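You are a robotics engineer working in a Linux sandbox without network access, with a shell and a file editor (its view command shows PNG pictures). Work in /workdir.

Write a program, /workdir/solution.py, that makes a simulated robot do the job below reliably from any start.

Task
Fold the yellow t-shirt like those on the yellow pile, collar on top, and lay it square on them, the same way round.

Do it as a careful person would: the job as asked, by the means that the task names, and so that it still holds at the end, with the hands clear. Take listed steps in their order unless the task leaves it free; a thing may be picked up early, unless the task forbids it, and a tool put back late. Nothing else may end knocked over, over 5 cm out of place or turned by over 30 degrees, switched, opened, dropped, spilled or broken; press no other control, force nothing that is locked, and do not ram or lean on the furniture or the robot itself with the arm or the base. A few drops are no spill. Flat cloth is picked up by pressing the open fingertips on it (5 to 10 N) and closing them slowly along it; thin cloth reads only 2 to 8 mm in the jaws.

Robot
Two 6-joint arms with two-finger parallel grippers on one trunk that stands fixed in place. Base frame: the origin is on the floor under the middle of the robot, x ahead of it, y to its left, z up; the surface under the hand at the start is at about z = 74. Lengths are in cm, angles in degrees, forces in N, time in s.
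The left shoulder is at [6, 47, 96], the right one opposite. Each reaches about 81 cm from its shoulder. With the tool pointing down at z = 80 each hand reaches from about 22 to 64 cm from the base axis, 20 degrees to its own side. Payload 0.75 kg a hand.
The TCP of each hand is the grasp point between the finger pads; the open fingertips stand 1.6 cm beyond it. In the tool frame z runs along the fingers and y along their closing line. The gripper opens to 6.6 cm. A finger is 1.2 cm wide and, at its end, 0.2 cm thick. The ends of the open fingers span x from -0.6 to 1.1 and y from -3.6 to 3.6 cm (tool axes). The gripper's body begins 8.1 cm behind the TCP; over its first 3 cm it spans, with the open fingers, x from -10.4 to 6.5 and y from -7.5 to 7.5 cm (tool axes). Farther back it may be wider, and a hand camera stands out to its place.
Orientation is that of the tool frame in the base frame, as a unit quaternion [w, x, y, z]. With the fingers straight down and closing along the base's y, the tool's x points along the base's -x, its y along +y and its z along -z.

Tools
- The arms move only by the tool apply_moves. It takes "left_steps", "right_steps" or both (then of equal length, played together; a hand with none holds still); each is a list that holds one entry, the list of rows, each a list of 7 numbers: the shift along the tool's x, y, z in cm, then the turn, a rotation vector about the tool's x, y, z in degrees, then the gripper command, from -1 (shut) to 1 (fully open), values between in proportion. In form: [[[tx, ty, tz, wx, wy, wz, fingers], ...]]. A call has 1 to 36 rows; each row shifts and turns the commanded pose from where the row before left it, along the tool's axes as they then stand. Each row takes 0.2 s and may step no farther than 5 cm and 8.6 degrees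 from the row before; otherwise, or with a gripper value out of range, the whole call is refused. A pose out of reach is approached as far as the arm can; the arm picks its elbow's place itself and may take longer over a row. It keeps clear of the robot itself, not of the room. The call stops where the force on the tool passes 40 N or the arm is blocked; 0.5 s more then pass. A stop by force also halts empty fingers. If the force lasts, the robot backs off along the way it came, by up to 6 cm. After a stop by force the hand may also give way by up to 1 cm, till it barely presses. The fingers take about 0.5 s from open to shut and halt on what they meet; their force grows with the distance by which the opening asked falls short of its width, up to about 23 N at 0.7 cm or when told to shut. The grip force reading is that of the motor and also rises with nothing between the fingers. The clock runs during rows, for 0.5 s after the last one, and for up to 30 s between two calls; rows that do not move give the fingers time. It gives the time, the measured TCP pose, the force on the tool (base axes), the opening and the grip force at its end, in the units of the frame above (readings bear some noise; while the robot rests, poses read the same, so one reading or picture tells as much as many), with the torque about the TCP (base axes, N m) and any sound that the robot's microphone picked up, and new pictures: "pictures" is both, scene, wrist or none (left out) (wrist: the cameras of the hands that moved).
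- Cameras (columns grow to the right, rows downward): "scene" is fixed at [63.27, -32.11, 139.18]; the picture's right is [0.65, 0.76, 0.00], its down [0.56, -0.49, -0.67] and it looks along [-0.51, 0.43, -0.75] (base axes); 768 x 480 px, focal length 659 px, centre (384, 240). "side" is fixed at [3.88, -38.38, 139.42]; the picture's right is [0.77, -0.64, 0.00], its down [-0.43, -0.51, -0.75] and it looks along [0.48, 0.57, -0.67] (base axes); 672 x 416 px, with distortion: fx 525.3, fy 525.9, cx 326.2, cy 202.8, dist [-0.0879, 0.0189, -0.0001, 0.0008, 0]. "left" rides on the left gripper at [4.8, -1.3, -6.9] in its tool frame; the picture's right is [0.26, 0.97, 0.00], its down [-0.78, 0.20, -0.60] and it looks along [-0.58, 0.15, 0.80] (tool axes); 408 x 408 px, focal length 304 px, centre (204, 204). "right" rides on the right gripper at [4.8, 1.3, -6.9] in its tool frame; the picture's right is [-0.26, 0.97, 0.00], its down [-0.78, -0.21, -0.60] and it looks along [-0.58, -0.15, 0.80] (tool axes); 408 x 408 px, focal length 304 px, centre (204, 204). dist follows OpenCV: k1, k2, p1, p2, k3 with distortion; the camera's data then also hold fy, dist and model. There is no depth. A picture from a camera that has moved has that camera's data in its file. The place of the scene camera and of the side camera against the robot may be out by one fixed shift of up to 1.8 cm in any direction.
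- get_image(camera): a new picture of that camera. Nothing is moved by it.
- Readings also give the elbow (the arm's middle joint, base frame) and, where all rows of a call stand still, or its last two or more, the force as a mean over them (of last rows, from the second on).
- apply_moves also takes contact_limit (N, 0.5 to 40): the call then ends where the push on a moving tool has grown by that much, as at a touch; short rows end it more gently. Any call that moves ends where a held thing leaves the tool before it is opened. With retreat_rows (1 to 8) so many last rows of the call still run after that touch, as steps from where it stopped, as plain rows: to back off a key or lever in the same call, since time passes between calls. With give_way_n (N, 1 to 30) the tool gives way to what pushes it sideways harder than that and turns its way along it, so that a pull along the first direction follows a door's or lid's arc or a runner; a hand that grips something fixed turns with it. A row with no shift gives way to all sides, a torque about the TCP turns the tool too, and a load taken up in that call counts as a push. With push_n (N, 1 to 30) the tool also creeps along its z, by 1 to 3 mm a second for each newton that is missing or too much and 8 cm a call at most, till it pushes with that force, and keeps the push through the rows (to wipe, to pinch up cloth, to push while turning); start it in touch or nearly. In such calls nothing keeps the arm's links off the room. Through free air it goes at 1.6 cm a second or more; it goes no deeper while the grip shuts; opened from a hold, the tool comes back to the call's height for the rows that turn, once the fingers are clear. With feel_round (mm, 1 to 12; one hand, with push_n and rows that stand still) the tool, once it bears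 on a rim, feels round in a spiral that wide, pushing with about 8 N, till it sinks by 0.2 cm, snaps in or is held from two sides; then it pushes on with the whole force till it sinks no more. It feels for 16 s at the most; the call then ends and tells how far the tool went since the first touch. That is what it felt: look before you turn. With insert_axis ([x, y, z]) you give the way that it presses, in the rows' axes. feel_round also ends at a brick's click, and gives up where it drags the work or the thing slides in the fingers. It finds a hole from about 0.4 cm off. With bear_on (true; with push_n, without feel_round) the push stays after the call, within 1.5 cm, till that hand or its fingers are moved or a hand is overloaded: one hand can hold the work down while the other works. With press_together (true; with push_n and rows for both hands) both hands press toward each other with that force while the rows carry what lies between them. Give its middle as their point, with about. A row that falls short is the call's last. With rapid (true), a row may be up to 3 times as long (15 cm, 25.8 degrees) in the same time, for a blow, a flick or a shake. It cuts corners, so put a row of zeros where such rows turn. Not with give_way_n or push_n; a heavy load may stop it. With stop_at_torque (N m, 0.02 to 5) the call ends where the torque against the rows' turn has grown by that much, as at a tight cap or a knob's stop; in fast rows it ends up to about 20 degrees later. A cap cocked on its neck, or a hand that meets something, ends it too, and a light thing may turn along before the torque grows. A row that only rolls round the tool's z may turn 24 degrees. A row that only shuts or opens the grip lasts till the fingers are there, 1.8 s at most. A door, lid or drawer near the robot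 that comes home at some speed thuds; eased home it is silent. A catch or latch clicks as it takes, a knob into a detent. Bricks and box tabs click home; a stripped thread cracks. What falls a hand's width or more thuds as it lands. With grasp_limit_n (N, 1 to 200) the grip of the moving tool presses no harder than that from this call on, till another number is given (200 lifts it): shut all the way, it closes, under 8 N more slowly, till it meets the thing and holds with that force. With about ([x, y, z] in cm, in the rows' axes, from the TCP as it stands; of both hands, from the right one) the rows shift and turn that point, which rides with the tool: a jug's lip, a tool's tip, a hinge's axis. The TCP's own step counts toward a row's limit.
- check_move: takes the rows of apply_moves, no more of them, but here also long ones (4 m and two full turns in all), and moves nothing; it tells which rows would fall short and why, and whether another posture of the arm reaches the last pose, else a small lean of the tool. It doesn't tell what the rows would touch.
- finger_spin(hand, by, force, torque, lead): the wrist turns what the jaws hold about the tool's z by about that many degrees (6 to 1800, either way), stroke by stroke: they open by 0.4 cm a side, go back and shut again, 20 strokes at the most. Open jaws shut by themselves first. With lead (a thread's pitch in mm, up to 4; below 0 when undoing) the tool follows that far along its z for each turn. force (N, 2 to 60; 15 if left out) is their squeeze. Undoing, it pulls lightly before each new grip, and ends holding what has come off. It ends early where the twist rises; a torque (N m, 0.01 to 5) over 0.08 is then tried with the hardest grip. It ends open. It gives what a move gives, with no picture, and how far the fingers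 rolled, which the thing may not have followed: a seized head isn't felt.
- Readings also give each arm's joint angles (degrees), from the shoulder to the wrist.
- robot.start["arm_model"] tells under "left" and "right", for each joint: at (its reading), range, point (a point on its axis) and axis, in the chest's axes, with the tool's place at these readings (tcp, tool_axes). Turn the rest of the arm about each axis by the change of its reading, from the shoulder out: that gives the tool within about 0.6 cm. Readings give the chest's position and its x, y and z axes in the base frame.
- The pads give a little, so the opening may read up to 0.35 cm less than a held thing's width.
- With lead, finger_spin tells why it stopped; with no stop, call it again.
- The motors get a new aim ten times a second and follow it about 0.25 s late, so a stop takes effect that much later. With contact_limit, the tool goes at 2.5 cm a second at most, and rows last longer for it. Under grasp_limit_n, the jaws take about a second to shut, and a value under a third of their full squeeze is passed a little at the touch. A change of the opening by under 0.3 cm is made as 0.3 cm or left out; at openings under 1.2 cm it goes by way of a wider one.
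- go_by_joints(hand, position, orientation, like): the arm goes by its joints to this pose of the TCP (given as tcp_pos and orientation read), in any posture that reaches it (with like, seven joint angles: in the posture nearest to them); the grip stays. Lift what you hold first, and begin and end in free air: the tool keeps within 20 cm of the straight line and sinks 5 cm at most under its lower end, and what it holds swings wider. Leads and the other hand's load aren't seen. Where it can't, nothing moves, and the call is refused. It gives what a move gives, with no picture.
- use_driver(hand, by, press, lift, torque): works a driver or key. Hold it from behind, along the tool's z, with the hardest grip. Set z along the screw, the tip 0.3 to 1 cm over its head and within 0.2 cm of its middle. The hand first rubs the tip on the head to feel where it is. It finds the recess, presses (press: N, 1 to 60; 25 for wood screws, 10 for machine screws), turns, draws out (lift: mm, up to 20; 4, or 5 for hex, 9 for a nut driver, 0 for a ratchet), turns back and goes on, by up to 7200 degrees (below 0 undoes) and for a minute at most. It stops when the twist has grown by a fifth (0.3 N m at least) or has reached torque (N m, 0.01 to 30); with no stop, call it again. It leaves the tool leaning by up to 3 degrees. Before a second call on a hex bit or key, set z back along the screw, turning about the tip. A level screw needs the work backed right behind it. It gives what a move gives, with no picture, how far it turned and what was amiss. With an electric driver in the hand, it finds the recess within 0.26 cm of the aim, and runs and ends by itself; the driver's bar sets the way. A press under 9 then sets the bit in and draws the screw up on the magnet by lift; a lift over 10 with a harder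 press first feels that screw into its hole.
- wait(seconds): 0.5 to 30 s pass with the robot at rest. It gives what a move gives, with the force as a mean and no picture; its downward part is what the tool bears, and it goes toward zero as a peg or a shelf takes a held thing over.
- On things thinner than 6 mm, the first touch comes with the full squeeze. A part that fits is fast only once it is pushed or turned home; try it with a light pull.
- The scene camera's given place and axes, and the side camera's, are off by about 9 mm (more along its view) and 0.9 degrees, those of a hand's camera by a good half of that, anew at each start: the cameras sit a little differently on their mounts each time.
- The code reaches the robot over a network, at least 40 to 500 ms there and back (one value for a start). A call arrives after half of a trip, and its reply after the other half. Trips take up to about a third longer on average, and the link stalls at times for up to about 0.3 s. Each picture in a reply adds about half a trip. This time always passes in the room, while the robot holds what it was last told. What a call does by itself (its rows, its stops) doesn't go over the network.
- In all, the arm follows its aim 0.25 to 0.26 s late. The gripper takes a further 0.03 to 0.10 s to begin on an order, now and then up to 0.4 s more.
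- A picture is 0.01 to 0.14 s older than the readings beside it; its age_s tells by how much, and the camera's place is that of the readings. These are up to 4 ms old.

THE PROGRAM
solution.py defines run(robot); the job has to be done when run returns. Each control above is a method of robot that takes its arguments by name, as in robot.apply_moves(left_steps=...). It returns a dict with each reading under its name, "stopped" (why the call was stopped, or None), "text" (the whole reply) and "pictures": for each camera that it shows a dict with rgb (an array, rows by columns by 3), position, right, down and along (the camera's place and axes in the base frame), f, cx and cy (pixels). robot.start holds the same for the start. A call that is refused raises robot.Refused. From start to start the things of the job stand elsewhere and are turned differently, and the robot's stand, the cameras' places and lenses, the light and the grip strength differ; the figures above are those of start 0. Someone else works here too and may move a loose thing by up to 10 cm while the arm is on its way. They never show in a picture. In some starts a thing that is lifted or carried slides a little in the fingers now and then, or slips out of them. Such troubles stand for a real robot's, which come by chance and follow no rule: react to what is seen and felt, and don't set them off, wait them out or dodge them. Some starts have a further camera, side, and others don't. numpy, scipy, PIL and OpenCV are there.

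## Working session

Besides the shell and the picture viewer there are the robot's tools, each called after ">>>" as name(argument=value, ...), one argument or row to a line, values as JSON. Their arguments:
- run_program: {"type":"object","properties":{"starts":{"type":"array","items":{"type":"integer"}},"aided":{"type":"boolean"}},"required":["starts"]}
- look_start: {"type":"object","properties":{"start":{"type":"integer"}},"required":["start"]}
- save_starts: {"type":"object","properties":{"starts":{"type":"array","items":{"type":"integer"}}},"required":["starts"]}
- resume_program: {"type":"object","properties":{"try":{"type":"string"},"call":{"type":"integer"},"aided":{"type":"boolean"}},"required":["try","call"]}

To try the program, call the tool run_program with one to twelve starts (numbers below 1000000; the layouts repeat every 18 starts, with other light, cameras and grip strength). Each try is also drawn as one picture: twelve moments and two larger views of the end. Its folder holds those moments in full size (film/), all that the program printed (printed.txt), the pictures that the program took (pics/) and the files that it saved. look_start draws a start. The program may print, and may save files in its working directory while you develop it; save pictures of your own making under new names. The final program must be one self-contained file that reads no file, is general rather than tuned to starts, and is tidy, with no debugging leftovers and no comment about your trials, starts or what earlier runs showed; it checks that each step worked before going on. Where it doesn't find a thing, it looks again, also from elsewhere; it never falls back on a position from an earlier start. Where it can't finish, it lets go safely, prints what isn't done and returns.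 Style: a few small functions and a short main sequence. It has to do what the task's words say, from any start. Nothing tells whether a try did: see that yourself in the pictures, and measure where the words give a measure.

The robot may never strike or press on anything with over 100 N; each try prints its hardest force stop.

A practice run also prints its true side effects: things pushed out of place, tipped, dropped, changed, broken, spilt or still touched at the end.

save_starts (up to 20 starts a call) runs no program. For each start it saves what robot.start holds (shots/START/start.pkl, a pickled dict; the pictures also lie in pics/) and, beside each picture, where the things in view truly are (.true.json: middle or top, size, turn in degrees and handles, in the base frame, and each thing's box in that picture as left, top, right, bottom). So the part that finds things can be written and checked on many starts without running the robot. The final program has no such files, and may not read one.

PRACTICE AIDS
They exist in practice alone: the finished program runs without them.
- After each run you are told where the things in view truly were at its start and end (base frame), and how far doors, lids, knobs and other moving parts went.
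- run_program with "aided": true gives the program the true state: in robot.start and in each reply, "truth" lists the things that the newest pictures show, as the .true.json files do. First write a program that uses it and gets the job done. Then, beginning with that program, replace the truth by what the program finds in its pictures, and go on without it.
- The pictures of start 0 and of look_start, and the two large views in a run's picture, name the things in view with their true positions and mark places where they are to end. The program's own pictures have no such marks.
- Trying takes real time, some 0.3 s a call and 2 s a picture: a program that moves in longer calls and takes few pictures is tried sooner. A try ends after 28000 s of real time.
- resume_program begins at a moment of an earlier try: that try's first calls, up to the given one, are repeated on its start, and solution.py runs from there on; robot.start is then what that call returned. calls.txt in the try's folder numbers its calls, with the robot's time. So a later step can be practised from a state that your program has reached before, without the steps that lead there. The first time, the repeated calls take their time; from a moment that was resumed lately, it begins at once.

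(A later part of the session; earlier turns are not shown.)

View /tmp/a.png

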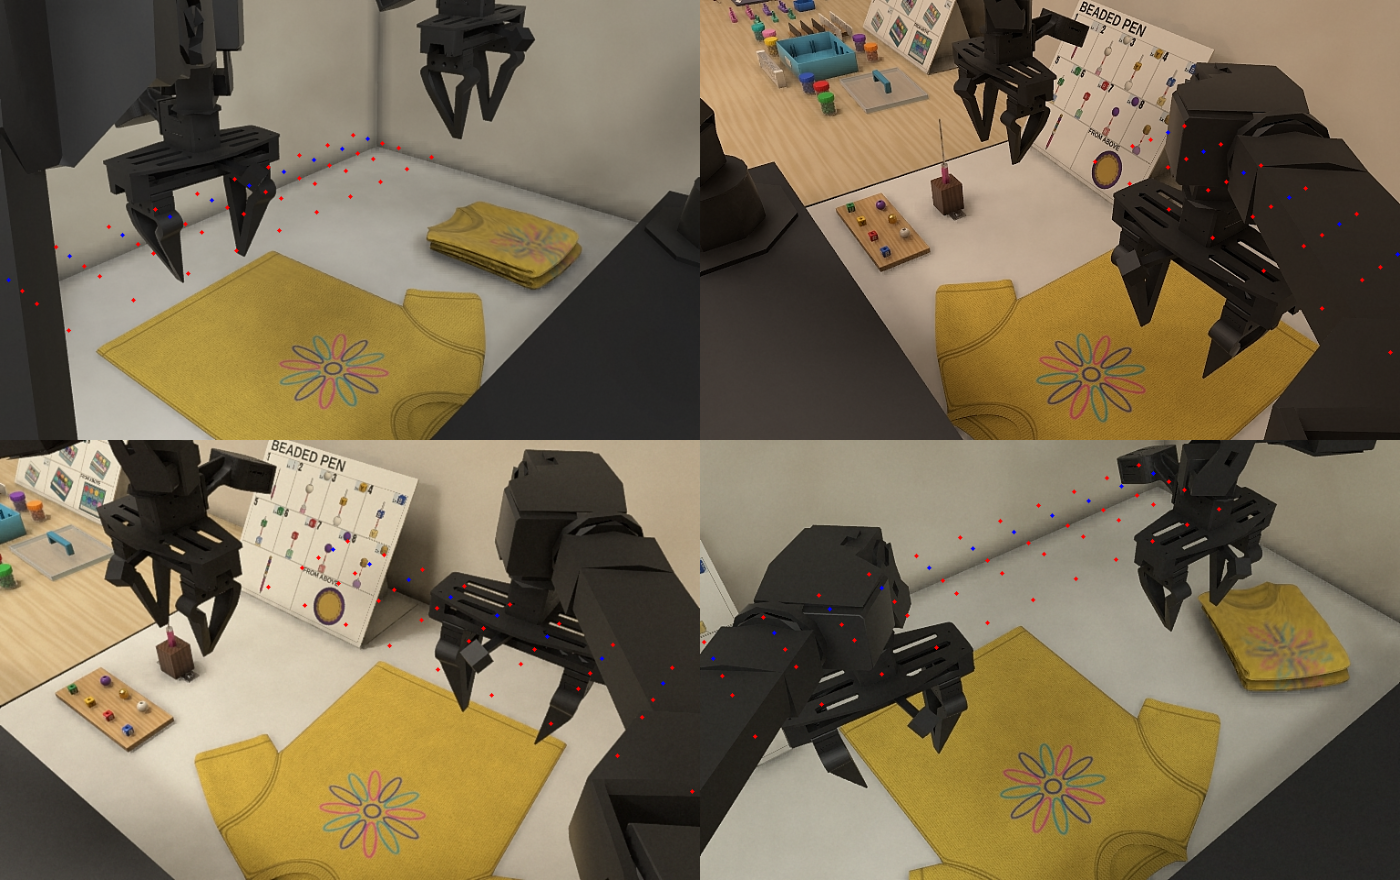

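```bash
cd /workdir; cat dev/main.py
```

```text
"""Fold the yellow t-shirt and lay it on the yellow pile.

Points and directions on the table are complex numbers, x + iy. A hand's pose is an array:
fingertip x, y, z, then yaw, tilt (along the closing line), lean (across it) and grip command.
"""
import re

import cv2
import numpy as np
from scipy.ndimage import map_coordinates
from scipy.optimize import least_squares
from scipy.spatial.transform import Rotation as Rot

HANDS = ("left", "right")
SIDE = {"left": 1, "right": -1}
X, Y, Z, YAW, TILT, LEAN, GRIP = range(7)
DOWN = Rot.from_euler("y", 180, degrees=True)
TIP, WRIST, REACH = 1.6, 21.6, 58.5  # fingertip beyond the TCP, wrist behind it, wrist from the shoulder
TABLE = 74.0
PILE_TOP, PILE_LENGTH, PILE_WIDTH = 78.2, 22.9, 18.9
LOOK = {"left": (28, 24, 115, -92, 11, -8, 1), "right": (28, -24, 115, 92, -11, -8, 1),
        "pile": (29, -44, 116, 92, -11, -14, 1)}
CELL = 0.25
GRID = np.arange(10, 92, CELL)[None, :] + 1j * np.arange(-78, 46, CELL)[:, None]


class Trouble(Exception):
    """A step did not work."""


def unit(degrees):
    return np.exp(1j * np.radians(degrees))


def angle(direction):
    return np.angle(direction, deg=True)


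# ---------------------------------------------------------------- moving

def pose(at, z, yaw, tilt=0, lean=0, grip=1):
    return np.array([at.real, at.imag, z, yaw, tilt, lean, grip], float)


def change(p, by=0j, **values):
    q = p + [by.real, by.imag, 0, 0, 0, 0, 0]
    for name, value in values.items():
        q[("x", "y", "z", "yaw", "tilt", "lean", "grip").index(name)] = value
    return q


def rotation(p):
    return Rot.from_euler("ZXY", [p[YAW], p[TILT], -p[LEAN]], degrees=True) * DOWN


def behind(p, distance):
    return p[:3] - rotation(p).apply([0, 0, distance])


def stretch(hand, p):
    """How far the arm has to reach for a pose; a low wrist, which strains the shoulder, counts as farther."""
    wrist = behind(p, WRIST) - [6, 47 * SIDE[hand], 96]
    return np.linalg.norm(wrist) + max(0, -wrist[2] - 1) * 0.7


def bearing(hand, p):
    return unit(angle((behind(p, WRIST) - [6, 47 * SIDE[hand], 96]) @ [1, 1j, 0]))


def within_reach(hand, p, axis):
    """The pose, slanted about one axis by no more than the arm needs to get there."""
    options = [p + extra * np.eye(7)[axis] for extra in sorted(range(-50, 51, 2), key=abs)]
    return min(options, key=lambda q: max(stretch(hand, q), REACH))


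def eased(hand, p):
    """The pose, with the wrist drawn toward the shoulder if the arm is too short for it."""
    way = bearing(hand, p) / unit(p[YAW])
    for _ in range(40):
        if stretch(hand, p) < REACH + 0.8:
            break
        p = p + [0, 0, 0, 0, way.imag, way.real, 0]
    return p


def in_rows(starts, ways, step, grip_step):
    """The hands' ways in equally many rows, none of them too long."""
    path = {hand: [starts[hand]] for hand in ways}
    for goals in zip(*ways.values()):
        gaps = [goal - path[hand][-1] for hand, goal in zip(ways, goals)]
        count = max(max(np.linalg.norm(g[:3]) / step, np.linalg.norm(g[3:6]) / 6.5, abs(g[GRIP]) / grip_step, 1)
                    for g in gaps)
        for hand, goal in zip(ways, goals):
            path[hand] += list(np.linspace(path[hand][-1], goal, int(np.ceil(count - 1e-6)) + 1)[1:])
    return {hand: poses[1:] for hand, poses in path.items()}


def easy_yaw(hand, yaw):
    """Of the two yaws with this closing line, the one that is easier on the wrist."""
    easy = -55 * SIDE[hand]
    return easy + (yaw - easy + 90) % 180 - 90


class Arms:
    """Moves the hands through poses and keeps track of where they are commanded to be."""

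    def __init__(self, robot):
        self.robot, self.reply = robot, robot.start
        self.aim = {hand: np.zeros(7) for hand in HANDS}
        self.aim = {hand: change(self.reading(hand), grip=1) for hand in HANDS}
        self.askew = {hand: np.zeros(3) for hand in HANDS}

    def trued(self, hand, p):
        """The pose to ask for so that the hand, which sits askew on its arm, truly stands as wanted."""
        x, y, z = self.askew[hand]
        level = (x + 1j * y) * bearing(hand, p) / bearing(hand, np.array(LOOK[hand], float)) / unit(p[YAW])
        return p + [0, 0, 0, -z, -level.real, level.imag, 0]

    def reading(self, hand):
        turn = Rot.from_quat(np.roll(self.reply[hand + "_orientation"], -1))
        yaw, tilt, lean = (turn * DOWN.inv()).as_euler("ZXY", degrees=True)
        aim = self.aim[hand]
        tip = self.reply[hand + "_tcp_pos"] + turn.apply([0, 0, TIP])
        return np.array([*tip, aim[YAW] + (yaw - aim[YAW] + 180) % 360 - 180, tilt, -lean, aim[GRIP]])

    def width(self, hand):
        return self.reply[hand + "_grip_width"]

    def go(self, ways, step=4.0, grip_step=0.7, hold=0, **options):
        """Take each hand through its list of poses, all in step, and hold for some rows."""
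        path = in_rows(self.aim, ways, step, grip_step)
        if "push_n" not in options:
            path = in_rows(self.aim, {hand: [eased(hand, p) for p in path[hand]] for hand in ways}, step, grip_step)
        path = {hand: poses + poses[-1:] * hold for hand, poses in path.items()}
        pictures = options.pop("pictures", None)
        while count := len(next(iter(path.values()))):
            if pictures and count <= 36:
                options["pictures"] = pictures
            self.send({hand: poses[:36] for hand, poses in path.items()}, options)
            path = {hand: poses[36:] for hand, poses in path.items()}

    def send(self, path, options):
        steps = {}
        for hand, poses in path.items():
            steps[hand + "_steps"] = [[
                [*rotation(p).inv().apply(behind(q, TIP) - behind(p, TIP)).tolist(),
                 *(rotation(p).inv() * rotation(q)).as_rotvec(degrees=True).tolist(), float(np.clip(q[GRIP], -1, 1))]
                for p, q in zip([self.aim[hand]] + poses, poses)]]
            self.aim[hand] = poses[-1]
        self.reply = self.robot.apply_moves(**steps, **options)
        short = re.search(r"\w+ hand out of reach.*", self.reply["text"])
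        trouble = self.reply["stopped"] or (short and short[0])
        if trouble or "push_n" in options:
            self.aim.update({hand: self.reading(hand) for hand in path})
        if trouble:
            raise Trouble(trouble)

    def rise(self, hands=HANDS, z=88):
        self.go({hand: [change(self.aim[hand], z=max(z, self.aim[hand][Z]))] for hand in hands})

    def hover(self, spots):
        """Come down from above to just over the spots."""
        self.go({hand: [change(p, z=p[Z] + 12), change(p, z=p[Z] + 4)]
                 for hand, p in spots.items()})
        self.go({hand: [change(p, z=p[Z] + 0.6)] for hand, p in spots.items()}, step=1.2, hold=1)

    def shut_on(self, hands, press):
        self.go({hand: [self.aim[hand]] for hand in hands}, hold=PRESS_ROWS, push_n=press)
        for _ in range(4):
            try:
                return self.go({hand: [self.aim[hand]] * 2 + [change(self.aim[hand], grip=-1)] for hand in hands},
                               grip_step=0.2, hold=1, push_n=press)
            except Trouble:
                for hand in hands:
                    self.aim[hand][GRIP] = self.width(hand) / 3.3 - 1.1

    def pinch(self, spots, least, press=7):
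        """Press the open fingertips on the cloth and close them along it, till each hand holds enough layers."""
        spots = {hand: self.trued(hand, p) for hand, p in spots.items()}
        self.hover(spots)
        self.shut_on(spots, press)
        for tilt in (0, 3, -3):
            spots = {hand: p for hand, p in spots.items() if self.width(hand) < least}
            if not spots:
                return
            again = {hand: change(p, z=p[Z] + 1.5, tilt=p[TILT] + tilt, grip=min(1, p[GRIP] + 0.3)) for hand, p in spots.items()}
            self.go({hand: [change(self.aim[hand], z=self.aim[hand][Z] + 0.4), change(p, z=p[Z] - 0.5), p,
                            change(p, z=p[Z] - 0.9)] for hand, p in again.items()}, hold=1)
            self.shut_on(spots, press + 3)


PRESS, PRESS_ROWS = 7, 5

# ---------------------------------------------------------------- seeing


def grow(mask, cells):
    return cv2.dilate(mask.astype(np.uint8), cv2.getStructuringElement(cv2.MORPH_ELLIPSE, (2 * cells + 1,) * 2)) > 0


def sample(image, at):
    return map_coordinates(image, [at.imag, at.real], float, order=1, mode="nearest")


def distance_field(mask):
    """Distance to the mask's edge in cells, below zero inside."""
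    inside = mask.astype(np.uint8)
    field = cv2.distanceTransform(1 - inside, cv2.DIST_L2, 5) - cv2.distanceTransform(inside, cv2.DIST_L2, 5)
    return cv2.GaussianBlur(field - 0.5 * np.sign(field), (0, 0), 1)


def contours(mask, least):
    found = cv2.findContours(mask.astype(np.uint8), cv2.RETR_EXTERNAL, cv2.CHAIN_APPROX_NONE)[0]
    return [c for c in found if cv2.contourArea(c) > least]


def filled(shape, outlines):
    return cv2.drawContours(np.zeros(shape, np.uint8), outlines, -1, 1, -1) > 0


class View:
    """One picture of a hand's camera: where it shows yellow cloth, and where the fingers hide the table."""

    def __init__(self, picture, error):
        self.picture, self.error = picture, error
        self.centre = picture["cx"] + 1j * picture["cy"] - (0.5 + 0.5j)
        self.rgb = cv2.GaussianBlur(picture["rgb"].astype(np.float32), (0, 0), 0.8)
        r, g, b = self.rgb.transpose(2, 0, 1)
        tone = (np.minimum(r, g) - b) / (np.minimum(r, g) + 6) * (g > 0.55 * r) * (g < 1.15 * r)
        level, light = (np.median(a[tone > 0.5]) if (tone > 0.5).any() else 1 for a in (tone, r))
        yellow = (tone > 0.6 * level) & (r > 0.2 * light)
        dark = (self.rgb.max(2) < 0.42 * light) & ~yellow
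        labels = cv2.connectedComponents(cv2.morphologyEx(dark.astype(np.uint8), cv2.MORPH_OPEN, np.ones((5, 5))))[1]
        self.hidden = grow(np.isin(labels, np.r_[labels[:, 0], labels[:, -1], labels[-1]]) & (labels > 0), 4)
        self.hidden |= np.pad(np.zeros(np.subtract(r.shape, 6), bool), 3, constant_values=True)
        self.blobs = contours(~grow(~grow(yellow, 2), 2), 500)
        self.yellow = filled(r.shape, self.blobs)

    def camera(self):
        axes = [self.picture[name] for name in ("right", "down", "along")]
        return self.picture["position"] + self.error[:3], Rot.from_rotvec(self.error[3:], degrees=True).apply(axes)

    def pixel(self, at, z):
        place, axes = self.camera()
        q = (np.stack([at.real, at.imag, np.full(at.shape, z)], -1) - place) @ axes.T
        return self.centre + self.picture["f"] * (q[..., 0] + 1j * q[..., 1]) / np.maximum(q[..., 2], 1)

    def point(self, pixel, z):
        place, axes = self.camera()
        q = (pixel - self.centre) / self.picture["f"]
        ray = np.c_[q.real, q.imag, np.ones(len(q))] @ axes
        return (place + ray * ((z - place[2]) / np.minimum(ray[:, 2:], -0.05)))[:, :2] @ [1, 1j]


def calibrate(views, z=TABLE + 0.3):
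    """Correct the cameras until they agree on the outline of the flat shirt. Gives what is left, in pixels."""
    if not all(view.blobs for view in views):
        return np.inf
    blobs = [max(view.blobs, key=cv2.contourArea) for view in views]
    fields = [distance_field(filled(view.yellow.shape, [blob])) for view, blob in zip(views, blobs)]
    edges = []
    for view, blob, field in zip(views, blobs, fields):
        edge = blob[::2, 0] @ [1, 1j]
        edge = edge[sample(view.hidden, edge) == 0]
        normal = sample(np.gradient(field, axis=1), edge) + 1j * sample(np.gradient(field, axis=0), edge)
        edges.append(edge - normal * sample(field, edge))
    pairs = [(a, b) for a in range(len(views)) for b in range(len(views)) if a != b]

    def across(errors, images):
        for view, error in zip(views, errors.reshape(-1, 6)):
            view.error = error
        return np.concatenate([sample(images[b], views[b].pixel(views[a].point(edges[a], z), z)) for a, b in pairs])

    def misfit(errors, seen, soft):
        gaps = across(errors, fields)[seen] / soft
        return np.r_[0.5 * gaps / np.hypot(1, gaps / 3), errors / np.tile([0.5, 0.5, 0.5, 3, 3, 3], len(views))]

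    errors = np.zeros(6 * len(views))
    for soft in (20, 10, 10, 5, 2, 1, 1):
        seen = across(errors, [view.hidden for view in views]) == 0
        errors = least_squares(misfit, errors, args=(seen, soft), max_nfev=20).x
    return np.percentile(abs(across(errors, fields)[seen]), 80)


class Shape:
    """A patch of yellow cloth as seen from above: its cells, and the points of its edge that are in plain sight."""

    def __init__(self, outline, seen):
        self.mask = filled(GRID.shape, [outline])
        self.cells = GRID[self.mask]
        columns, rows = outline[:, 0].T
        self.edge = GRID[rows, columns][~grow(~seen, 2)[rows, columns]]
        self.area, self.middle = len(self.cells) * CELL ** 2, self.cells.mean()
        self.field = distance_field(self.mask) * CELL

    def outside(self, at):
        return sample(self.field, (at - GRID[0, 0]) / CELL) + CELL / 2


def shapes(views, heights):
    """The patches that are yellow in every view that shows them, at each of these heights."""
    yellow, seen = np.ones(GRID.shape, bool), np.zeros(GRID.shape, bool)
    for view in views:
        for z in heights:
            pixel = view.pixel(GRID, z)
            shown = sample(view.hidden, pixel) == 0
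            yellow &= ~shown | (sample(view.yellow, pixel) > 0.5)
            seen |= shown
    solid = grow(~grow(~(yellow & seen), 2), 2)
    return [Shape(outline, seen) for outline in contours(solid, 120 / CELL ** 2)]


class Frame:
    """A place and a direction on the table."""

    def __init__(self, origin, direction):
        self.origin, self.direction = origin, direction

    def world(self, local):
        return self.origin + self.direction * local

    def local(self, world):
        return (world - self.origin) / self.direction

    def fitted(self, points, outside, keep=lambda local: slice(None)):
        """The frame nearby in which the kept points lie on the edge of a model."""
        frame = self
        for soft in (3, 1, 0.4):
            local = frame.local(points)[keep(frame.local(points))]
            pivot = local.mean()

            def moved(x):
                return Frame(frame.world(pivot + x[0] + 1j * x[1] - pivot * unit(x[2])), frame.direction * unit(x[2]))

            frame = moved(least_squares(lambda x: outside(moved(x).local(frame.world(local))), np.zeros(3),
                                        loss="cauchy", f_scale=soft, max_nfev=30).x)
        local = frame.local(points)
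        frame.misfit = np.percentile(abs(outside(local[keep(local)])), 80)
        return frame


class Pattern:
    """The flat shirt in its own frame: from the middle of the neck, real toward the hem."""

    def __init__(self, shape):
        def lopsided(x):
            axis = Frame(shape.middle + 1j * unit(x[0]) * x[1], unit(x[0]))
< truncated lines 349-364 >
...))))


def box(length, width):
    def outside(local):
        return np.maximum(abs(local.real) - length / 2, abs(local.imag) - width / 2)
    return outside


def enclosing(cells, toward):
    """The frame in the middle of the least rectangle round a shape, along the side nearest to a direction."""
    (x, y), _, turn = cv2.minAreaRect(np.c_[cells.real, cells.imag].astype(np.float32))
    return Frame(x + 1j * y, max((unit(turn + 90 * k) for k in range(4)), key=lambda d: (d / toward).real))


class Eyes:
    """Looks through the hands' cameras from fixed poses, where their errors stay the same."""

    def __init__(self, arms):
        self.arms = arms
        self.errors = {name: np.zeros(6) for name in LOOK}

    def views(self, *names):
        hands = {name: "left" if name == "left" else "right" for name in names}
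        self.arms.rise(hands.values())
        self.arms.go({hand: [np.array(LOOK[name], float)] for name, hand in hands.items()}, hold=3, pictures="wrist")
        return [View(self.arms.reply["pictures"][hand], self.errors[name]) for name, hand in hands.items()]

    def first_look(self):
        views = self.views("pile") + self.views("left", "right")
        self.fit = calibrate(views)
        self.errors = dict(zip(("pile", "left", "right"), (view.error for view in views)))
        self.arms.askew = {hand: self.errors[hand][3:] for hand in HANDS}
        return Pattern(max(shapes(views[1:], [TABLE + 0.3]), key=lambda shape: shape.area))

    def cloth(self, near):
        found = shapes(self.views("left", "right"), [TABLE + 0.6])
        return min(found, key=lambda shape: shape.outside(np.array([near]))[0])

    def pile(self, near, top=PILE_TOP):
        views = self.views("left", "right") if near.imag > -22 else self.views("pile")
        shape = min(shapes(views, [TABLE + 1, top - 0.3]), key=lambda shape: abs(shape.middle - near))
        return enclosing(shape.cells, 1)

    def docked_pile(self, pile):
        """The pile by its sides and its folded end alone, for the shirt lies close to its collar."""
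        shape = min(shapes(self.views("left", "right"), [TABLE + 1, PILE_TOP - 0.3]), key=lambda s: s.outside(np.array([pile.origin]))[0])
        for _ in range(3):
            local = pile.local(shape.cells)
            cells = shape.cells[local.real < local.real.min() + 17]
            pile = enclosing(cells, pile.direction)
            pile.origin = pile.world(pile.local(cells).real.min() + 10.9)
        return pile


# ---------------------------------------------------------------- the steps

def turn_cloth(arms, shirt, goal, spots):
    """Press two hands on the cloth at two of its own points and slide it from one frame to another."""
    middle, turn = np.mean(spots), angle(goal.direction / shirt.direction)
    frames = [Frame(shirt.world(middle) * (1 - t) + goal.world(middle) * t, shirt.direction * unit(turn * t))
              for t in np.linspace(0, 1, 13)]
    spread = 1 + np.minimum(1, np.linspace(0, 3, 13)) * PULL / abs(spots[0] - middle)
    tracks = [np.array([f.world((spot - middle) * k) for f, k in zip(frames, spread)]) for spot in spots]
    ways = {}
    for hand, track in zip(HANDS, sorted(tracks, key=lambda track: -track.imag.mean())):
        outward = track - (6 + 47j * SIDE[hand])
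        far = abs(outward).argmax()
        yaw = easy_yaw(hand, angle(outward[far]) + turn * (6 - far) / 12)
        ways[hand] = [within_reach(hand, pose(at, TABLE + 0.5, yaw + turn * (k - 6) / 12), LEAN)
                      for k, at in enumerate(track)]
    arms.hover({hand: way[0] for hand, way in ways.items()})
    arms.go({hand: [change(way[0], z=SLIDE_Z)] for hand, way in ways.items()}, step=0.8, hold=1)
    arms.go({hand: [change(p, z=SLIDE_Z) for p in way[1:]] for hand, way in ways.items()}, step=2.5, hold=1)
    arms.rise(z=TABLE + 6)


PULL, SLIDE_Z = 0.35, TABLE - 0.3
SPOTS, STRIP_SPOTS, HALF, STRIP_Y = (5.5 + 8j, 37 - 8.5j), (16 - 1.5j, 36 + 1j), 8.7, 13
OPENING, LEANS = 0, {-1: -10, 1: 28}
FOLD = [(2, 5, 10), (14, 18.5, 32), (14, 18.5, 32), (11, 16, 32), (4, 8, 30), (0.5, 4, 24), (-1.5, 1.3, 14)]


def fold_side(arms, pattern, shirt, side):
    """Lift the shirt along a fold line till its side hangs free, and lay it down with the side beneath."""
    outward, along = 1j * side * shirt.direction, shirt.direction
    spots = {}
    for hand, u in (("left", pattern.shoulder + 3.5), ("right", pattern.length - 2)):
        spots[hand] = pose(shirt.world(u + 1j * side * HALF), TABLE + 0.3, angle(along * SIDE[hand]),
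                           lean=LEANS[side], grip=OPENING)
    arms.pinch(spots, 0.24)

    def crest(inward, height, tilt, grip=-1):
        return {hand: change(p, -inward * outward - 0.5 * SIDE[hand] * along, z=TABLE + height,
                             tilt=-side * SIDE[hand] * tilt, grip=grip) for hand, p in spots.items()}

    def follow(points, **options):
        arms.go({hand: [crest(*point)[hand] for point in points] for hand in HANDS}, **options)

    follow(FOLD, step=2.2, hold=1)
    inward, height, tilt = FOLD[-1]
    follow([(inward, height + 0.1, tilt, -0.3), (inward - 1.5, height + 3, tilt - 5, -0.3), (inward, 12, 0, 0)], step=2.5)
    return Frame(shirt.origin - inward * outward, shirt.direction)


def push_way(hand, pile, goal, side, lean):
    """The hand's poses for pushing the pile by one side along the arc to the goal, and how awkward that is."""
    turn = angle(goal.direction / pile.direction)
    chord = (goal.origin - pile.origin) / (pile.direction * side * unit(turn / 2))
    if chord.real < 0.5:
        return np.inf, []
    depth, breadth = np.array([PILE_WIDTH, PILE_LENGTH])[::1 if side.imag else -1] / 2
    offset = -depth * chord.imag / chord.real - 120 * np.radians(turn) / chord.real
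    cost = 1 + abs(chord) / 30 + (angle(chord) / 16) ** 4 + (offset / (breadth - 5.5)) ** 4
    if cost > 30:
        return np.inf, []
    offset = np.clip(offset, 5.5 - breadth, breadth - 5.5)
    t = np.linspace(0, 1, int(abs(chord) / 1.5) + 2)
    heading = pile.direction * side * unit(turn * t)
    middle = pile.origin + chord * t * np.sinc(turn * t / 360) / np.sinc(turn / 360) * heading / unit(turn * t / 2)
    tips = middle + heading * (-depth - 0.5 + 1j * offset)
    tips, t = np.r_[tips[0] - 2 * heading[0], tips], np.r_[0, t]
    cost += 2 * max(0, 24.5 - tips.real.min()) + max(0, 32 - middle.real.min()) + max(0, middle.imag.max() - DOCK.origin.imag - 3)
    outward = tips - (6 + 47j * SIDE[hand])
    cost += max(0, ((outward / np.r_[heading[0], heading]).real / abs(outward) * np.maximum(0, 33 - abs(outward))).max() * 0.3)
    yaw = angle(heading[0]) + turn * t
    yaw -= 360 * np.round((yaw - angle(outward)).mean() / 360)
    if abs(yaw - angle(outward)).max() > 160:
        yaw, lean = yaw - 180 * np.sign((yaw - angle(outward)).mean()), -lean
    way = [within_reach(hand, pose(at, TABLE + 0.6, a, lean=lean), LEAN) for at, a in zip(tips, yaw)] if cost < 9 else []
    return cost + max([(abs(p[LEAN] - lean) / 14) ** 2 + max(0, stretch(hand, p) - REACH) for p in way], default=99), way


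def plan_push(pile, goal, lean):
    """The first of the one or two pushes that bring the pile to the goal most easily."""
    def best(start, end):
        ahead = (end.origin - start.origin) / start.direction / unit(angle(end.direction / start.direction) / 2)
        return push_way("right", start, end, 1j ** round(angle(ahead) / 90), lean)

    options = [best(pile, goal)]
    for turn in range(-30, 31, 15):
        for along in range(-24, 25, 3):
            for via in (Frame(pile.world(along * unit(turn / 2)), pile.direction * unit(turn)),
                        Frame(goal.world(along * unit(turn / 2)), goal.direction * unit(turn))):
                cost, way = best(pile, via)
                if cost < options[0][0]:
                    options.append((cost + best(via, goal)[0], way, via))
    return min(options, key=lambda option: option[0])[1:] + (goal,)


def push(arms, hand, way):
    """Come down beside the pile and go along the way with the fingertips riding lightly on the table."""
    way = [arms.trued(hand, p) for p in way]
    arms.hover({hand: way[0]})
    arms.go({hand: [arms.aim[hand]]}, hold=3, push_n=RIDE)
    arms.go({hand: [change(p, z=arms.aim[hand][Z] + min(k, 3) * 0.2) for k, p in enumerate(way[1:])]}, step=PUSH_STEP, hold=1, push_n=RIDE)
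    back = (way[0] - way[1])[:2] @ [1, 1j] * unit(way[-1][YAW] - way[0][YAW])
    arms.go({hand: [change(arms.aim[hand], back, z=TABLE + 2)]})


def move_pile(arms, look, pile, goal, near, lean):
    """Slide the pile, push by push, till it stands at the goal."""
    for _ in range(5):
        if abs(pile.origin - goal.origin) < near and abs(angle(pile.direction / goal.direction)) < 4 * near:
            break
        way, via = plan_push(pile, goal, lean)[:2]
        if not way:
            break
        push(arms, "right", way)
        pile = look(via)
    return pile


DOCK, RIDE, BACK_LEAN, PUSH_STEP = Frame(33.8 - 1j, unit(0)), 1, 7, 1.0
HALF_OPENING, INSET, TENSION, HALF_LEANS = 0.5, 1.8, 0.3, (22, 23)
MODE, TUCK, ROLL_H, DRAG_H, DRAG_OPENING, DRAG_AT, GAP = "T", 10.5, 15, 5, 0.2, 2.2, 14
SNAP = dict(pictures="both")


class Crest:
    """Both hands holding the cloth near its two edges, on a line across it."""

    def __init__(self, arms, width, splay=0):
        self.arms, self.half, self.splay = arms, width / 2 - INSET, splay

    def poses(self, frame, forward, z, tilt=0, grip=-1):
        leans = dict(zip(HANDS, HALF_LEANS))
        return {hand: within_reach(hand, pose(frame.world(forward + 1j * SIDE[hand] * self.half), z,
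                                              angle(frame.direction) - (90 - self.splay) * SIDE[hand], -SIDE[hand] * tilt,
                                              leans[hand], grip), LEAN) for hand in HANDS}

    def take(self, frame, forward, opening, least, press=7):
        self.arms.pinch(self.poses(frame, forward, TABLE + 1, 0, opening), least, press)
        self.half += TENSION

    def follow(self, frame, floor, points, **options):
        ways = [self.poses(frame, forward, floor + z, *rest) for forward, z, *rest in points]
        self.arms.go({hand: [way[hand] for way in ways] for hand in HANDS}, **options)

    def release(self, frame, floor, forward, z, tilt, away):
        self.follow(frame, floor, [(forward, z + 0.1, tilt, -0.2), (forward + away, z + 3, tilt, -0.2),
                                   (forward + away, 12, tilt, -0.2)], step=2.5)


def across(shape, toward, way):
    """The frame on the cloth's middle line at some way from its near end, and its width there."""
    frame = enclosing(shape.cells[shape.cells.real < 60], toward)
    local = frame.local(shape.cells)
    at = local.real[abs(local.imag) < 5].min() + way
    side = local.imag[abs(local.real - at) < 2]
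    return Frame(frame.world(at + 0.5j * (side.min() + side.max())), frame.direction), np.ptp(side)


def tuck(arms, shape):
    strip, width = across(shape, DOCK.direction, TUCK)
    crest = Crest(arms, width)
    crest.take(strip, 0, HALF_OPENING, 0.5)
    t = TUCK
    crest.follow(strip, TABLE, [(0.5, 4, -10), (t - 2.5, t + 2.5, -32)], step=2, hold=1)
    crest.follow(strip, TABLE, [(t - 4, t, -32), (1.5, 0.6 * t, -25), (-2, 3.2, -15), (-3.5, 1.8, -5)], step=2, hold=1)
    crest.release(strip, TABLE, -3.5, 1.8, -5, -0.7)


def roll(arms, shape, way, h, lead):
    strip, width = across(shape, DOCK.direction, way)
    crest = Crest(arms, width)
    crest.take(strip, 0, HALF_OPENING, 0.5)
    end = 25 - strip.origin.real
    crest.follow(strip, TABLE, [(0.1 * lead, 4, -10), (lead, h, -20 - 2 * lead), (lead / 2 + end / 2, 0.8 * h + 1, -12),
                                (end + 2.5, 5.5, 0), (end, 2, 3)], step=2, hold=1)
    crest.release(strip, TABLE, end, 2, 3, -0.5)


def slide_out(arms, shape, way):
    packet, _ = across(shape, DOCK.direction, way)
    goal, turn = DOCK.world(GAP + way), angle(DOCK.direction / packet.direction)
    way = [within_reach("right", pose(packet.origin * (1 - t) + goal * t, TABLE + 1, angle(goal - 6 + 47j) + turn * (t - 1)), LEAN)
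           for t in np.linspace(0, 1, 8)]
    way = [arms.trued("right", p) for p in way]
    arms.hover({"right": way[0]})
    arms.go({"right": [arms.aim["right"]]}, hold=4, push_n=5)
    arms.go({"right": [change(p, z=arms.aim["right"][Z]) for p in way]}, step=1.6, hold=1, push_n=5)


def drag_onto(arms, shape, pile, way, splay):
    packet, width = across(shape, pile.direction, way)
    crest = Crest(arms, width, splay)
    crest.take(packet, 0, HALF_OPENING if splay else DRAG_OPENING, 0.3)
    crest.follow(packet, TABLE, [(0, 4, -10), (-2, 4.2 + DRAG_H, -20)], step=2, **SNAP)
    end = -9.7
    crest.follow(pile, PILE_TOP, [(5, DRAG_H, -15)], step=1.6, **SNAP)
    crest.follow(pile, PILE_TOP, [(end + 0.03 * (DRAG_H ** 2 - 5), DRAG_H, splay / 2)], step=1.6, **SNAP)
    crest.follow(pile, PILE_TOP, [(end + 0.03 * (h * h - 5), h, splay / 2) for h in np.linspace(DRAG_H, 2.4, 4)[1:]], step=1.6, hold=1, **SNAP)
    crest.release(pile, PILE_TOP, end, 2.4, splay / 2, -0.3)


def run(robot):
    arms = Arms(robot)
    eyes = Eyes(arms)
    pattern = eyes.first_look()
    shirt, length = pattern.frame, pattern.length
    centre = shirt.world(length / 2)
    centre = max(centre.real, 45) + 1j * (centre.imag + np.clip(1 - centre.imag, -4.5, 4.5))
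    goal = Frame(centre + 1j * length / 2, -1j)
    turn_cloth(arms, shirt, goal, SPOTS)
    shape = eyes.cloth(centre)
    shirt = goal.fitted(shape.edge, pattern.outside)
    shirt = fold_side(arms, pattern, shirt, -1)
    shape = eyes.cloth(centre)
    shirt = shirt.fitted(shape.edge, pattern.outside, lambda local: local.imag > -5)
    shirt = fold_side(arms, pattern, shirt, 1)
    shape = eyes.cloth(centre)
    strip = enclosing(shape.cells, shirt.direction)
    goal = Frame(DOCK.world(39), -DOCK.direction)
    turn_cloth(arms, Frame(strip.world(-length / 2), strip.direction), goal, STRIP_SPOTS)
    shape = eyes.cloth(goal.world(length / 2))
    if MODE in "TB":
        tuck(arms, shape)
        shape = eyes.cloth(shape.middle)
    if MODE in "BZ":
        roll(arms, shape, *((length - 23 - TUCK, 8, 0) if MODE == "B" else (length - 23, ROLL_H, 9)))
        shape = eyes.cloth(DOCK.origin)
    slide_out(arms, shape, 9 if MODE == "T" else 12)
    shape = eyes.cloth(DOCK.world(26))
    home = eyes.pile(44 - 44j)
    pile = move_pile(arms, lambda at: eyes.docked_pile(at) if at is DOCK else eyes.pile(at.origin), home, DOCK, 3.2, 0)
    drag_onto(arms, shape, pile, *((length - 21.3 - TUCK, 20) if MODE == "T" else (DRAG_AT, 0)))
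    pile = eyes.pile(pile.origin, PILE_TOP + 1)
    aside = Frame(pile.world(-12j), pile.direction)
    push(arms, "left", push_way("left", pile, aside, -1j, BACK_LEAN)[1])
    pile = eyes.pile(aside.origin, PILE_TOP + 1)
    move_pile(arms, lambda at: eyes.pile(at.origin, PILE_TOP + 1), pile, home, 2, BACK_LEAN)
```

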